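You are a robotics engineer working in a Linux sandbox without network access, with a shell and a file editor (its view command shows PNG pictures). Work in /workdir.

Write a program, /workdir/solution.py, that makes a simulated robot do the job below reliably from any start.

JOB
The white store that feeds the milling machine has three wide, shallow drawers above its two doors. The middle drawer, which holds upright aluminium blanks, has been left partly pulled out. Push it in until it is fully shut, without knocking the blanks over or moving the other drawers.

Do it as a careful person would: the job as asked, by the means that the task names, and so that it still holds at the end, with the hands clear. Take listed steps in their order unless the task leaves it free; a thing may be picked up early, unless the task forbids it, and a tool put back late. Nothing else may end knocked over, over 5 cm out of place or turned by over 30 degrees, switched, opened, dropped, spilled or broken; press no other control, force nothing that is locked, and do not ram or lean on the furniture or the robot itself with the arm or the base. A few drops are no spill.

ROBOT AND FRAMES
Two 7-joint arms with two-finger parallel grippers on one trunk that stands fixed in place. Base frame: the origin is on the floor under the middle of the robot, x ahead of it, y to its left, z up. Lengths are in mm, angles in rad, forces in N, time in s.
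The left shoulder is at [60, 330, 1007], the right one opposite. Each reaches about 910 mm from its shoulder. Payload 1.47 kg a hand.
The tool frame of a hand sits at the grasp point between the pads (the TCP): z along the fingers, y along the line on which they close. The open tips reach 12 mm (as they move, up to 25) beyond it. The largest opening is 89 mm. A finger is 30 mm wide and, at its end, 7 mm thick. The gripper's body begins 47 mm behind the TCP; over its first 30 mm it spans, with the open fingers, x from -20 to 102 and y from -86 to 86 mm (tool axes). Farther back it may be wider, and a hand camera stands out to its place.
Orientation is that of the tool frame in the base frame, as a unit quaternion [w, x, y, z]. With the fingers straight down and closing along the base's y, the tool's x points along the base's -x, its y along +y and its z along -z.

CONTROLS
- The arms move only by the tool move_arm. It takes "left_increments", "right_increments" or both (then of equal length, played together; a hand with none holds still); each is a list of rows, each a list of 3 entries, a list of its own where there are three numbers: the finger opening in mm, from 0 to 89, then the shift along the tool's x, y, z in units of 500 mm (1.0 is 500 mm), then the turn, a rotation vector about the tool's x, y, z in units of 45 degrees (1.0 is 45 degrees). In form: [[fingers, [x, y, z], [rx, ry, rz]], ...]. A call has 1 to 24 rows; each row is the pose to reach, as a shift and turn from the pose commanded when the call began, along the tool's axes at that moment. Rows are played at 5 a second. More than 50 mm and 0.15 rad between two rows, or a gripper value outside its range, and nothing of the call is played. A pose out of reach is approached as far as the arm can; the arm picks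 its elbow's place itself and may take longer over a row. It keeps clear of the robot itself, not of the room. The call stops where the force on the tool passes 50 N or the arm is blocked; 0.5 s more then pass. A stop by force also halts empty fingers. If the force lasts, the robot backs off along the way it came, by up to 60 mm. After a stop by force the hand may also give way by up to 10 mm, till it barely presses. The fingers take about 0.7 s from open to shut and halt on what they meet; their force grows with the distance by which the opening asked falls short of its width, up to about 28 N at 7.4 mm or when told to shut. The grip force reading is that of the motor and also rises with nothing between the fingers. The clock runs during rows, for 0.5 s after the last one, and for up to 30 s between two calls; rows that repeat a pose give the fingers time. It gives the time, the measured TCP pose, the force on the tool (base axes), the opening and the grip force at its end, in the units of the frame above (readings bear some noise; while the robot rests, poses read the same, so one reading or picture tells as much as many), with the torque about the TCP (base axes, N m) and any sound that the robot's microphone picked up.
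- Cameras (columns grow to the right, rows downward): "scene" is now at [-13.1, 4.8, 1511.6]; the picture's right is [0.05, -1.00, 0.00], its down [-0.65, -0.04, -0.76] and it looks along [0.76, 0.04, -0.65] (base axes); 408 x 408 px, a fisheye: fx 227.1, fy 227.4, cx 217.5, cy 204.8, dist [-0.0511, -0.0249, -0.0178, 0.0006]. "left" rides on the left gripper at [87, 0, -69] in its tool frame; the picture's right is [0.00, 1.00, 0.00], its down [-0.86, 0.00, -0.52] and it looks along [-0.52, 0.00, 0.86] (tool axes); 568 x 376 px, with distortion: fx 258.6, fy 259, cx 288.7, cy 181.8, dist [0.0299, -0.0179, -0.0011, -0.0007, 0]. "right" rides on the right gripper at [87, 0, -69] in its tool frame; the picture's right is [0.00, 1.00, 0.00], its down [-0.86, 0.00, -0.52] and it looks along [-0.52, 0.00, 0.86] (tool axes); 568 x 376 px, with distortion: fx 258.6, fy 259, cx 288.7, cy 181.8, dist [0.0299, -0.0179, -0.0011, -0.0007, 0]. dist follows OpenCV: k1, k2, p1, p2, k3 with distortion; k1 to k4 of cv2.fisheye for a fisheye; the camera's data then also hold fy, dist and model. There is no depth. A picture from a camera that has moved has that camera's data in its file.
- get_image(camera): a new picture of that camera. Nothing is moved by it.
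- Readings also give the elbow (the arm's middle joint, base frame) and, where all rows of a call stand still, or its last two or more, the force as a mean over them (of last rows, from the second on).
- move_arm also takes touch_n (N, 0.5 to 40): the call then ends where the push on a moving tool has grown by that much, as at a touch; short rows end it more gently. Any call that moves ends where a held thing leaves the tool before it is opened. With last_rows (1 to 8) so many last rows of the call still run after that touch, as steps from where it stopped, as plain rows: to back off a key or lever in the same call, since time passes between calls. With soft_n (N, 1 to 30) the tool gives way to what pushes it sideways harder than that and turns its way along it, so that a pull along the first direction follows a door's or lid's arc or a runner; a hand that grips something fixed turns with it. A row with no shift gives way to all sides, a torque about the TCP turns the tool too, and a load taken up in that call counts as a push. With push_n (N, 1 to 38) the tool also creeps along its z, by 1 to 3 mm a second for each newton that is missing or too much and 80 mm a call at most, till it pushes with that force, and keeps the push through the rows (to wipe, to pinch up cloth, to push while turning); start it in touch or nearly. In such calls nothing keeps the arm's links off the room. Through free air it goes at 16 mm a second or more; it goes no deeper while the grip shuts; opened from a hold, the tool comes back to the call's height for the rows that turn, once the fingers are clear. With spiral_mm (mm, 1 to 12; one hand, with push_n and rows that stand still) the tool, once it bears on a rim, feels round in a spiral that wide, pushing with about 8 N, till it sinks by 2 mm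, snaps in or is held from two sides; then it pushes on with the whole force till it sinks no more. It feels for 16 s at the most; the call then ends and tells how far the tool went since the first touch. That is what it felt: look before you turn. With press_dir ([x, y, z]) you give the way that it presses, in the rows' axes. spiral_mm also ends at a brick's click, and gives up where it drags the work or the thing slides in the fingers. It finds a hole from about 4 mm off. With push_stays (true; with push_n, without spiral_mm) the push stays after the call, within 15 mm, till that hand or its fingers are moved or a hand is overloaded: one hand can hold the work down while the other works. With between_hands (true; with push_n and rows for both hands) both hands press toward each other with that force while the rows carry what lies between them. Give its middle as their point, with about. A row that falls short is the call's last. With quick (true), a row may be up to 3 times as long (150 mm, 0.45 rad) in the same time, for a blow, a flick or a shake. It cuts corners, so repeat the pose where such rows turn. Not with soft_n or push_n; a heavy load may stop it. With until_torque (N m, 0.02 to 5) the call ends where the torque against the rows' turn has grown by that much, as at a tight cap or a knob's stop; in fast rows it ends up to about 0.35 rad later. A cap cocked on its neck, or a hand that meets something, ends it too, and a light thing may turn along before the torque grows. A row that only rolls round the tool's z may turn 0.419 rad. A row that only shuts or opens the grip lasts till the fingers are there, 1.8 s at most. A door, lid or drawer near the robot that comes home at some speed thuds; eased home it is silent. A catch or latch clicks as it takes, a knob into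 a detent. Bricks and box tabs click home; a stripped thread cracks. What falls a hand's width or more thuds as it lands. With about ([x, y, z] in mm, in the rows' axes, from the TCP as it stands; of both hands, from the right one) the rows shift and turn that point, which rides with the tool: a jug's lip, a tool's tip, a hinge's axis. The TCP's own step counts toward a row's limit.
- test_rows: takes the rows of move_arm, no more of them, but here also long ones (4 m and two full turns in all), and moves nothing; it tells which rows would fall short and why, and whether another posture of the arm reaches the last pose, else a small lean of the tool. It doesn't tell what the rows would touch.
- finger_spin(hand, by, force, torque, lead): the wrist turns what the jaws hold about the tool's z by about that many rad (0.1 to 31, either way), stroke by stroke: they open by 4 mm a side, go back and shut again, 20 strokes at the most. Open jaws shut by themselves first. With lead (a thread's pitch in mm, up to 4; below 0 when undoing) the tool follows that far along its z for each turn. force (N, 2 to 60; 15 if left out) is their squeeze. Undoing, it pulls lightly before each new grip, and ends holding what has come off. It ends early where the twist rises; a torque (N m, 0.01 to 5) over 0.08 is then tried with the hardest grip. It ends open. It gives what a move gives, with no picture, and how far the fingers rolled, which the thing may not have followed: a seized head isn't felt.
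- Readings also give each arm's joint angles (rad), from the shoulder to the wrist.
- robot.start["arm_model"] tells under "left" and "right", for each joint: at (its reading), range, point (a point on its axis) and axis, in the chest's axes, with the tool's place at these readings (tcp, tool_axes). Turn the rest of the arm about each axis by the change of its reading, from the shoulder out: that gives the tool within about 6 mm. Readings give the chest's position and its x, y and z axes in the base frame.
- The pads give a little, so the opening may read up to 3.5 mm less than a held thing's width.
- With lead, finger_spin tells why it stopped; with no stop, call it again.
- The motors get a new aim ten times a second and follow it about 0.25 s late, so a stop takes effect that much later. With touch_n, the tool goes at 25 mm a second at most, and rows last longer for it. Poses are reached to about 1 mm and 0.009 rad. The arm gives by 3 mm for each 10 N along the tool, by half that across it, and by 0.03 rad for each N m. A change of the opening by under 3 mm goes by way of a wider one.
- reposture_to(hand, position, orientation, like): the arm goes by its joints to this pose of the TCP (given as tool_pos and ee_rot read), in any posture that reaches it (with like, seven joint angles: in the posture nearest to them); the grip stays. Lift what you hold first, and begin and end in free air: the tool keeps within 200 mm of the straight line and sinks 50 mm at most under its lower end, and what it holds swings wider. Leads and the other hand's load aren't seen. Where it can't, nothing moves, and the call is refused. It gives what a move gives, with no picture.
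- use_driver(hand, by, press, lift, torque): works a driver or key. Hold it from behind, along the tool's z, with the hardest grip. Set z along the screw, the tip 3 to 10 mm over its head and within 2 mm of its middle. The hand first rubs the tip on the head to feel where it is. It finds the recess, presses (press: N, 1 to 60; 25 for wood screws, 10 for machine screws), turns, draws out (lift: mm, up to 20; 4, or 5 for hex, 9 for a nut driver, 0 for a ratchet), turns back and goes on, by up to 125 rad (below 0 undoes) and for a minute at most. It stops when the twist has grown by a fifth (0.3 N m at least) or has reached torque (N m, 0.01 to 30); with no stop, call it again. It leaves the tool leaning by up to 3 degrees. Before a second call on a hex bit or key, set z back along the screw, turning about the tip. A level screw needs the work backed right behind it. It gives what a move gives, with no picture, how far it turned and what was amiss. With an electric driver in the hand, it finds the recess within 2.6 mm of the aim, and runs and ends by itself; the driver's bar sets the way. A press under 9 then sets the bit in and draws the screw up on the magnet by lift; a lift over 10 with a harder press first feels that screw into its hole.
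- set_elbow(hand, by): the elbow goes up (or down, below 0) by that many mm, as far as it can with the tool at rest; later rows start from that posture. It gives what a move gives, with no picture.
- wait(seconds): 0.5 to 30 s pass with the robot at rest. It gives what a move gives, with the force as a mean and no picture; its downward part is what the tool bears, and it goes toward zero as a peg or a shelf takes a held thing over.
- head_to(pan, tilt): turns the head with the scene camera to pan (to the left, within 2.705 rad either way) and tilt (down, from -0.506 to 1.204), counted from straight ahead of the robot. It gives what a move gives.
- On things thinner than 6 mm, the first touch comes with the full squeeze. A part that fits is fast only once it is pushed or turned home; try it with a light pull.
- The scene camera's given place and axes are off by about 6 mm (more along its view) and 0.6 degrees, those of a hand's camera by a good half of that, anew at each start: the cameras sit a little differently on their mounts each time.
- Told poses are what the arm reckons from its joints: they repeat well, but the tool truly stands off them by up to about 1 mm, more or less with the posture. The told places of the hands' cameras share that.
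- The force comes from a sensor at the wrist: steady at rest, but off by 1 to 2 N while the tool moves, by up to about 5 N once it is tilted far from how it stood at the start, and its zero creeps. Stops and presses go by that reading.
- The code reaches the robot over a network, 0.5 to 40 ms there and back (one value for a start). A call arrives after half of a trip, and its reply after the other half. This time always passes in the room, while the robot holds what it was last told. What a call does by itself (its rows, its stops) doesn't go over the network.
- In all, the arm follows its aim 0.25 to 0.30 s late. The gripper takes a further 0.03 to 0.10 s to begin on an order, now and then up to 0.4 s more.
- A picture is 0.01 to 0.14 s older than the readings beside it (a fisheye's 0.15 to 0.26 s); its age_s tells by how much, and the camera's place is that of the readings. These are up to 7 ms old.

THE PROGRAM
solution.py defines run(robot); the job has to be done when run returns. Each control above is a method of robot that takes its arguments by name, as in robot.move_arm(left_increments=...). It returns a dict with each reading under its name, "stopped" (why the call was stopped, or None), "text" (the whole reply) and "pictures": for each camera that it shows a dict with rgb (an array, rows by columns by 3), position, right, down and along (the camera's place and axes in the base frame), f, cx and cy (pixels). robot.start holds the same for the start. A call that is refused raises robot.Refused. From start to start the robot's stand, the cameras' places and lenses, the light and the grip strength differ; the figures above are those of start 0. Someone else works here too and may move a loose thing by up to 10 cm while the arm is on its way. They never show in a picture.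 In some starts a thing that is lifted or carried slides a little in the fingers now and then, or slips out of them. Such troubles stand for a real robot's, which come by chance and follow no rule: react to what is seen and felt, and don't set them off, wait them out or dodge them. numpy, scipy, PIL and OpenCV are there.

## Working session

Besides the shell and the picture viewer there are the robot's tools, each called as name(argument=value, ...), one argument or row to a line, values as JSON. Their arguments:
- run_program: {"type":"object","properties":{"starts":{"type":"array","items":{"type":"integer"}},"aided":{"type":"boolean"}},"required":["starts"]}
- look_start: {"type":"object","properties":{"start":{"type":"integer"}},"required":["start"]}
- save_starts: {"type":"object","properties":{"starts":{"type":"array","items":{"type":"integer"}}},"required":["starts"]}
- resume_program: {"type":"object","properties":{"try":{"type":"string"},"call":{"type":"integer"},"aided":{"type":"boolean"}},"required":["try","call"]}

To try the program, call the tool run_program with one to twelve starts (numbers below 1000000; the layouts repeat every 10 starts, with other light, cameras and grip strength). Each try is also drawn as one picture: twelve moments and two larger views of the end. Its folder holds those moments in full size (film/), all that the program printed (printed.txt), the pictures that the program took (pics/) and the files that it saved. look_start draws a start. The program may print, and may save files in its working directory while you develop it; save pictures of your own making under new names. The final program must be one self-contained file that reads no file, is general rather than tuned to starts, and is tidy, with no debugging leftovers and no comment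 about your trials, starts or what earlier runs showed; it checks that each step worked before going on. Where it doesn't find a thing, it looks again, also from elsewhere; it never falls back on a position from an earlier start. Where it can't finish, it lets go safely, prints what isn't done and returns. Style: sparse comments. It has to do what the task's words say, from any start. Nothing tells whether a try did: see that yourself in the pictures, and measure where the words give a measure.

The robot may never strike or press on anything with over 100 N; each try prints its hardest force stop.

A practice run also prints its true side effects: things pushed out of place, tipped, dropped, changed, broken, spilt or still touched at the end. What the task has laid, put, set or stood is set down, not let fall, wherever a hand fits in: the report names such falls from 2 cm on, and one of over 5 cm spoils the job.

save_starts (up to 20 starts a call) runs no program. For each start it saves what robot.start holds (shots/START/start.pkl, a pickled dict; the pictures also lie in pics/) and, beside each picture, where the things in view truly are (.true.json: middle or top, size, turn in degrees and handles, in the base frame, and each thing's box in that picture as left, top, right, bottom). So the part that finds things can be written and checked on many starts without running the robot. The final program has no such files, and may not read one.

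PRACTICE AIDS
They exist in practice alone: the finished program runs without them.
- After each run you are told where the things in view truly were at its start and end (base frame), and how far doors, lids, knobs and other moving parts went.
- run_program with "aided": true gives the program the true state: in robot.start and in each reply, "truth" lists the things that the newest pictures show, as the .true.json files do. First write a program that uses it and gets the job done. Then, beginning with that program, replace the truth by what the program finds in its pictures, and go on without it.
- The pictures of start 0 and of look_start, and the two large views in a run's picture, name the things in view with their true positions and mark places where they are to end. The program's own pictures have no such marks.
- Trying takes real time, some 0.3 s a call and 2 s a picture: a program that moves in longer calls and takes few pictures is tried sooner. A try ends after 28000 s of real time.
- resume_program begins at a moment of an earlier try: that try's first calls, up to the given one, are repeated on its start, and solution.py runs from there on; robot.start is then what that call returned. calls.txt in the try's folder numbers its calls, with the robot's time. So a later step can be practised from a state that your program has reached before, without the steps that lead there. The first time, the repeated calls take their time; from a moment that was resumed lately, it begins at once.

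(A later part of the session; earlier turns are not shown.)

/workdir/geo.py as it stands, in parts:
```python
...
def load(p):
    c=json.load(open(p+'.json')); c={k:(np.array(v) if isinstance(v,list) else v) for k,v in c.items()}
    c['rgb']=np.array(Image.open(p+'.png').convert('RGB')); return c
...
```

run_program(
  starts=[200,311,422,533,644,755,866,977,1088,1199,2345,34568],
)

```text
start 200: the program ran to its end; ended at 42 s after 17 calls; force stops 0; side effects: none; picture: runs/010_start200/film.png
truly, at the start (base frame, mm): middle store drawer middle [773.0, 87.0, 1233.0], slid to 160.0 (shut 0.0, open 540.0)
truly, at the end (base frame, mm): middle store drawer middle [933.0, 87.0, 1233.0], slid to -0.0 (shut 0.0, open 540.0); setting block middle [795.0, -29.0, 1394.0], turned -180.0 degrees
truly, parts that move: middle store drawer slides from 0 (shut) to 540 (open) mm: 160 at the start, -0 to 160 on the way, -0 at the end; top store drawer slides from 0 (shut) to 540 (open) mm: 0 at the start, 0 to 0 on the way, 0 at the end; bottom store drawer slides from 0 (shut) to 540 (open) mm: 0 at the start, 0 to 0 on the way, 0 at the end
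The middle drawer stands out by 162 mm; pushing with the left hand.
The middle drawer is shut: at its stop, and 0.0 mm from flush with the top one.

start 311: the program ran to its end; ended at 42 s after 17 calls; force stops 0; side effects: none; picture: runs/010_start311/film.png
truly, at the start (base frame, mm): middle store drawer middle [823.0, 87.0, 1233.0], slid to 160.0 (shut 0.0, open 540.0); aluminium blank middle [845.0, 271.0, 1265.0], turned -180.0 degrees
truly, at the end (base frame, mm): middle store drawer middle [983.0, 87.0, 1233.0], slid to -0.0 (shut 0.0, open 540.0); setting block middle [845.0, -29.0, 1394.0], turned -180.0 degrees
truly, parts that move: middle store drawer slides from 0 (shut) to 540 (open) mm: 160 at the start, -0 to 160 on the way, -0 at the end; top store drawer slides from 0 (shut) to 540 (open) mm: 0 at the start, 0 to 0 on the way, 0 at the end; bottom store drawer slides from 0 (shut) to 540 (open) mm: 0 at the start, 0 to 0 on the way, 0 at the end
The middle drawer stands out by 160 mm; pushing with the left hand.
The middle drawer is shut: at its stop, and 1.4 mm from flush with the top one.

start 422: the program ran to its end; ended at 44 s after 17 calls; force stops 0; side effects: none; picture: runs/010_start422/film.png
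truly, at the start (base frame, mm): middle store drawer middle [823.0, 37.0, 1233.0], slid to 160.0 (shut 0.0, open 540.0); aluminium blank middle [845.0, 221.0, 1265.0], turned -180.0 degrees
truly, at the end (base frame, mm): middle store drawer middle [983.0, 37.0, 1233.0], slid to -0.0 (shut 0.0, open 540.0); aluminium blank middle [865.0, 295.0, 1145.0], turned -179.0 degrees
truly, parts that move: middle store drawer slides from 0 (shut) to 540 (open) mm: 160 at the start, -0 to 160 on the way, -0 at the end; top store drawer slides from 0 (shut) to 540 (open) mm: 0 at the start, 0 to 0 on the way, 0 at the end; bottom store drawer slides from 0 (shut) to 540 (open) mm: 0 at the start, 0 to 0 on the way, 0 at the end
The middle drawer stands out by 157 mm; pushing with the right hand.
The middle drawer is shut: at its stop, and 1.4 mm from flush with the top one.

start 533: the program ran to its end; ended at 44 s after 18 calls; force stops 0; side effects: none; picture: runs/010_start533/film.png
truly, at the start (base frame, mm): middle store drawer middle [773.0, 87.0, 1233.0], slid to 160.0 (shut 0.0, open 540.0); aluminium blank middle [795.0, 271.0, 1265.0], turned -180.0 degrees; aluminium blank middle [795.0, 123.0, 1265.0], turned -179.0 degrees
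truly, at the end (base frame, mm): middle store drawer middle [933.0, 87.0, 1233.0], slid to -0.0 (shut 0.0, open 540.0); setting block middle [795.0, -29.0, 1394.0], turned -180.0 degrees
truly, parts that move: middle store drawer slides from 0 (shut) to 540 (open) mm: 160 at the start, -0 to 160 on the way, -0 at the end; top store drawer slides from 0 (shut) to 540 (open) mm: 0 at the start, 0 to 0 on the way, 0 at the end; bottom store drawer slides from 0 (shut) to 540 (open) mm: 0 at the start, 0 to 0 on the way, 0 at the end
The middle drawer stands out by 161 mm; pushing with the left hand.
The middle drawer is shut: at its stop, and 2.4 mm from flush with the top one.

start 644: the program ran to its end; ended at 42 s after 17 calls; force stops 0; side effects: none; picture: runs/010_start644/film.png
truly, at the start (base frame, mm): middle store drawer middle [823.0, 87.0, 1233.0], slid to 160.0 (shut 0.0, open 540.0)
truly, at the end (base frame, mm): middle store drawer middle [983.0, 87.0, 1233.0], slid to -0.0 (shut 0.0, open 540.0); setting block middle [845.0, -29.0, 1394.0], turned -180.0 degrees
truly, parts that move: middle store drawer slides from 0 (shut) to 540 (open) mm: 160 at the start, -0 to 160 on the way, -0 at the end; top store drawer slides from 0 (shut) to 540 (open) mm: 0 at the start, 0 to 0 on the way, 0 at the end; bottom store drawer slides from 0 (shut) to 540 (open) mm: 0 at the start, 0 to 0 on the way, 0 at the end
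The middle drawer stands out by 161 mm; pushing with the left hand.
The middle drawer is shut: at its stop, and 1.5 mm from flush with the top one.

start 755: the program ran to its end; ended at 42 s after 17 calls; force stops 0; side effects: none; picture: runs/010_start755/film.png
truly, at the start (base frame, mm): middle store drawer middle [823.0, 37.0, 1233.0], slid to 160.0 (shut 0.0, open 540.0); aluminium blank middle [845.0, 221.0, 1265.0], turned -180.0 degrees
truly, at the end (base frame, mm): middle store drawer middle [983.0, 37.0, 1233.0], slid to -0.0 (shut 0.0, open 540.0); setting block middle [845.0, -79.0, 1394.0], turned -180.0 degrees
truly, parts that move: middle store drawer slides from 0 (shut) to 540 (open) mm: 160 at the start, -0 to 160 on the way, -0 at the end; top store drawer slides from 0 (shut) to 540 (open) mm: 0 at the start, 0 to 0 on the way, 0 at the end; bottom store drawer slides from 0 (shut) to 540 (open) mm: 0 at the start, 0 to 0 on the way, 0 at the end
The middle drawer stands out by 163 mm; pushing with the left hand.
The middle drawer is shut: at its stop, and 0.0 mm from flush with the top one.

start 866: the program ran to its end; ended at 43 s after 18 calls; force stops 0; side effects: none; picture: runs/010_start866/film.png
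truly, at the start (base frame, mm): middle store drawer middle [773.0, 87.0, 1233.0], slid to 160.0 (shut 0.0, open 540.0); aluminium blank middle [795.0, 271.0, 1265.0], turned -180.0 degrees; aluminium blank middle [795.0, 123.0, 1265.0], turned -179.0 degrees
truly, at the end (base frame, mm): middle store drawer middle [933.0, 87.0, 1233.0], slid to -0.0 (shut 0.0, open 540.0); setting block middle [795.0, -29.0, 1394.0], turned -180.0 degrees
truly, parts that move: middle store drawer slides from 0 (shut) to 540 (open) mm: 160 at the start, -0 to 160 on the way, -0 at the end; top store drawer slides from 0 (shut) to 540 (open) mm: 0 at the start, 0 to 0 on the way, 0 at the end; bottom store drawer slides from 0 (shut) to 540 (open) mm: 0 at the start, 0 to 0 on the way, 0 at the end
The middle drawer stands out by 162 mm; pushing with the left hand.
The middle drawer is shut: at its stop, and 0.0 mm from flush with the top one.

start 977: the program ran to its end; ended at 42 s after 17 calls; force stops 0; side effects: none; picture: runs/010_start977/film.png
truly, at the start (base frame, mm): middle store drawer middle [823.0, 87.0, 1233.0], slid to 160.0 (shut 0.0, open 540.0)
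truly, at the end (base frame, mm): middle store drawer middle [983.0, 87.0, 1233.0], slid to -0.0 (shut 0.0, open 540.0); setting block middle [845.0, -29.0, 1394.0], turned -180.0 degrees
truly, parts that move: middle store drawer slides from 0 (shut) to 540 (open) mm: 160 at the start, -0 to 160 on the way, -0 at the end; top store drawer slides from 0 (shut) to 540 (open) mm: 0 at the start, 0 to 0 on the way, 0 at the end; bottom store drawer slides from 0 (shut) to 540 (open) mm: 0 at the start, 0 to 0 on the way, 0 at the end
The middle drawer stands out by 160 mm; pushing with the left hand.
The middle drawer is shut: at its stop, and 0.7 mm from flush with the top one.

start 1088: the program ran to its end; ended at 42 s after 17 calls; force stops 0; side effects: none; picture: runs/010_start1088/film.png
truly, at the start (base frame, mm): middle store drawer middle [823.0, 37.0, 1233.0], slid to 160.0 (shut 0.0, open 540.0); aluminium blank middle [845.0, 221.0, 1265.0], turned -180.0 degrees
truly, at the end (base frame, mm): middle store drawer middle [983.0, 37.0, 1233.0], slid to -0.0 (shut 0.0, open 540.0); setting block middle [845.0, -79.0, 1394.0], turned -180.0 degrees
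truly, parts that move: middle store drawer slides from 0 (shut) to 540 (open) mm: 160 at the start, -0 to 160 on the way, -0 at the end; top store drawer slides from 0 (shut) to 540 (open) mm: 0 at the start, 0 to 0 on the way, 0 at the end; bottom store drawer slides from 0 (shut) to 540 (open) mm: 0 at the start, 0 to 0 on the way, 0 at the end
The middle drawer stands out by 162 mm; pushing with the left hand.
The middle drawer is shut: at its stop, and 1.5 mm from flush with the top one.

start 1199: the program ran to its end; ended at 42 s after 17 calls; force stops 0; side effects: none; picture: runs/010_start1199/film.png
truly, at the start (base frame, mm): middle store drawer middle [773.0, 87.0, 1233.0], slid to 160.0 (shut 0.0, open 540.0); aluminium blank middle [795.0, 271.0, 1265.0], turned -180.0 degrees; aluminium blank middle [795.0, 123.0, 1265.0], turned -179.0 degrees
truly, at the end (base frame, mm): middle store drawer middle [933.0, 87.0, 1233.0], slid to -0.0 (shut 0.0, open 540.0); setting block middle [795.0, -29.0, 1394.0], turned -180.0 degrees; aluminium blank middle [815.0, 197.0, 1145.0], turned 178.0 degrees
truly, parts that move: middle store drawer slides from 0 (shut) to 540 (open) mm: 160 at the start, -0 to 160 on the way, -0 at the end; top store drawer slides from 0 (shut) to 540 (open) mm: 0 at the start, 0 to 0 on the way, 0 at the end; bottom store drawer slides from 0 (shut) to 540 (open) mm: 0 at the start, 0 to 0 on the way, 0 at the end
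The middle drawer stands out by 159 mm; pushing with the left hand.
The middle drawer is shut: at its stop, and 0.0 mm from flush with the top one.

start 2345: the program ran to its end; ended at 42 s after 17 calls; force stops 0; side effects: none; picture: runs/010_start2345/film.png
truly, at the start (base frame, mm): middle store drawer middle [823.0, 37.0, 1233.0], slid to 160.0 (shut 0.0, open 540.0); aluminium blank middle [845.0, 221.0, 1265.0], turned -180.0 degrees
truly, at the end (base frame, mm): middle store drawer middle [983.0, 37.0, 1233.0], slid to -0.0 (shut 0.0, open 540.0); setting block middle [845.0, -79.0, 1394.0], turned -180.0 degrees
truly, parts that move: middle store drawer slides from 0 (shut) to 540 (open) mm: 160 at the start, -0 to 160 on the way, -0 at the end; top store drawer slides from 0 (shut) to 540 (open) mm: 0 at the start, 0 to 0 on the way, 0 at the end; bottom store drawer slides from 0 (shut) to 540 (open) mm: 0 at the start, 0 to 0 on the way, 0 at the end
The middle drawer stands out by 161 mm; pushing with the left hand.
The middle drawer is shut: at its stop, and 0.0 mm from flush with the top one.

start 34568: the program ran to its end; ended at 42 s after 17 calls; force stops 0; side effects: none; picture: runs/010_start34568/film.png
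truly, at the start (base frame, mm): middle store drawer middle [823.0, 37.0, 1233.0], slid to 160.0 (shut 0.0, open 540.0); aluminium blank middle [845.0, 221.0, 1265.0], turned -180.0 degrees
truly, at the end (base frame, mm): middle store drawer middle [983.0, 37.0, 1233.0], slid to -0.0 (shut 0.0, open 540.0); setting block middle [845.0, -79.0, 1394.0], turned -180.0 degrees
truly, parts that move: middle store drawer slides from 0 (shut) to 540 (open) mm: 160 at the start, -0 to 160 on the way, -0 at the end; top store drawer slides from 0 (shut) to 540 (open) mm: 0 at the start, 0 to 0 on the way, 0 at the end; bottom store drawer slides from 0 (shut) to 540 (open) mm: 0 at the start, 0 to 0 on the way, 0 at the end
The middle drawer stands out by 162 mm; pushing with the left hand.
The middle drawer is shut: at its stop, and 0.8 mm from flush with the top one.
```

```bash
cd /workdir && python3 - <<'E'
import glob,json,collections
c=collections.Counter()
for f in glob.glob('shots/*/pics/*.true.json'):
    for t in json.load(open(f))['things']:
        if 'blank' in json.dumps(t): c[tuple(round(v) for v in t['centre'])]+=1
for k,v in sorted(c.items(),key=lambda kv:kv[0][::-1]): print(k,v)
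E
ls runs/010_start422; cat runs/010_start422/calls.txt | cut -c1-220; grep -il -E "thud|click|crack" runs/010_*/*.txt; grep -n -E "start [0-9]|trial|debug|TODO|open\(" solution.py
```

```text
(795, 123, 1265) 36
(845, 221, 1265) 51
(795, 271, 1265) 36
(845, 271, 1265) 21
calls.txt
film
film.png
pics
printed.txt
solution.py
1 1.2 s head_to
2 2.2 s wait
3 2.3 s get_image
4 7.3 s test_rows
5 7.4 s test_rows
6 11.3 s move_arm
7 11.4 s get_image
8 15.3 s move_arm
9 18.5 s move_arm
10 23.9 s move_arm
11 27.0 s move_arm
12 32.4 s move_arm
13 37.1 s move_arm
14 38.8 s move_arm
15 41.4 s move_arm
16 43.7 s move_arm
17 43.8 s get_image
```

View /workdir/runs/010_start422/film.png

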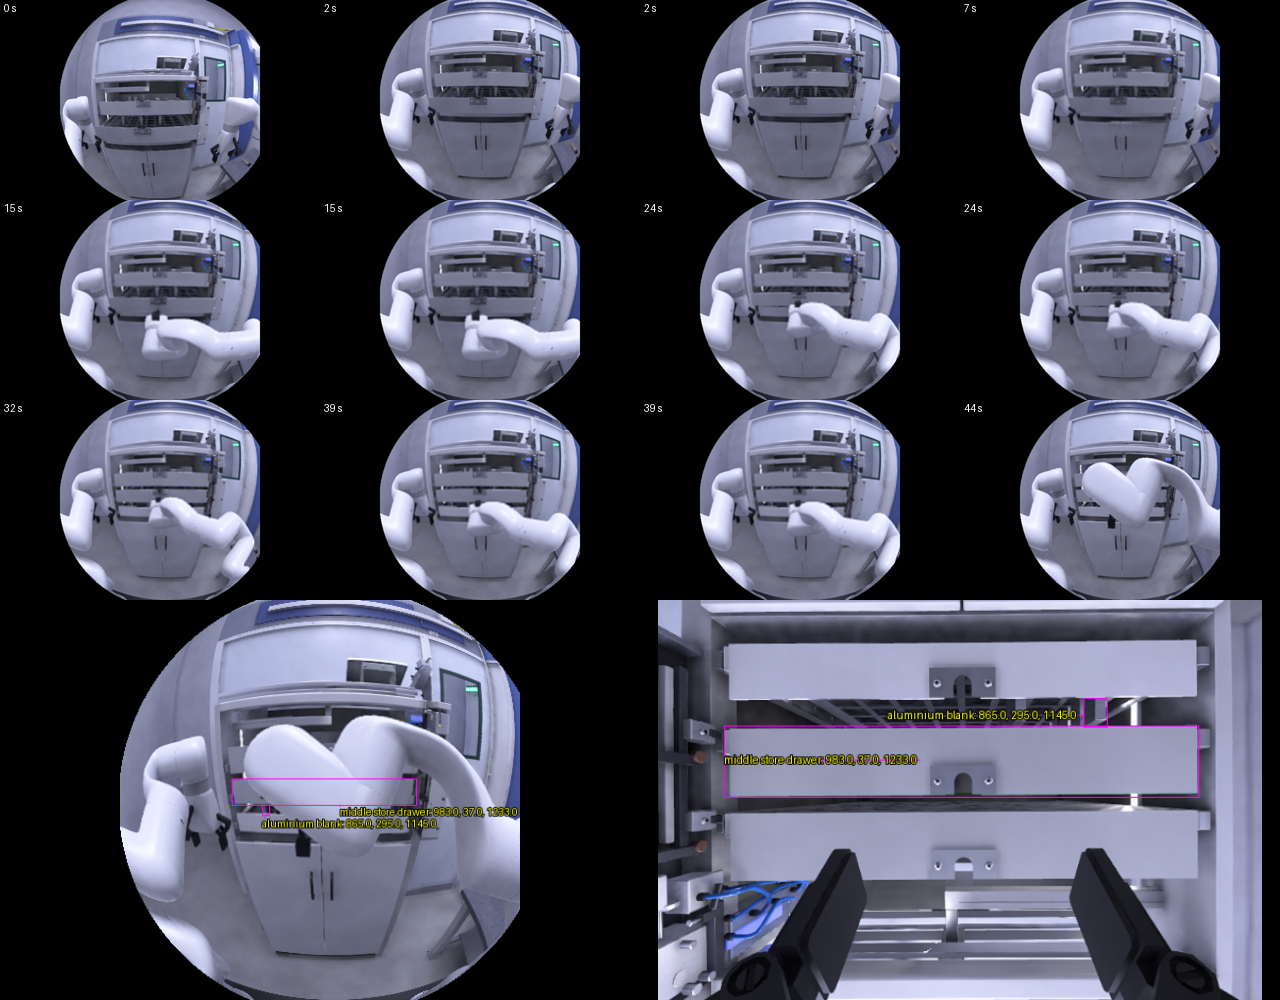

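View /workdir/runs/010_start1199/film.png

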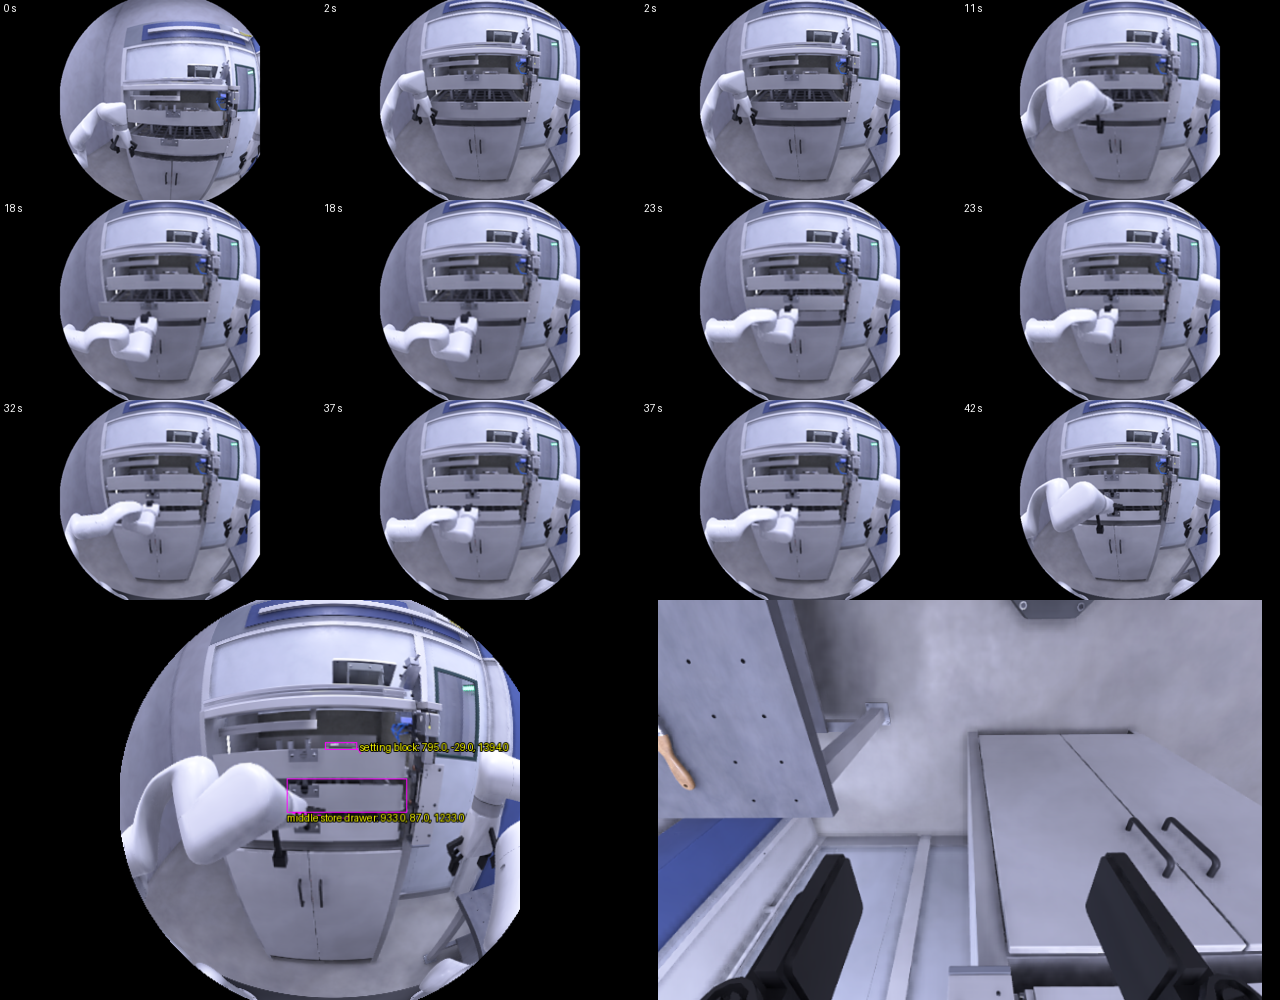

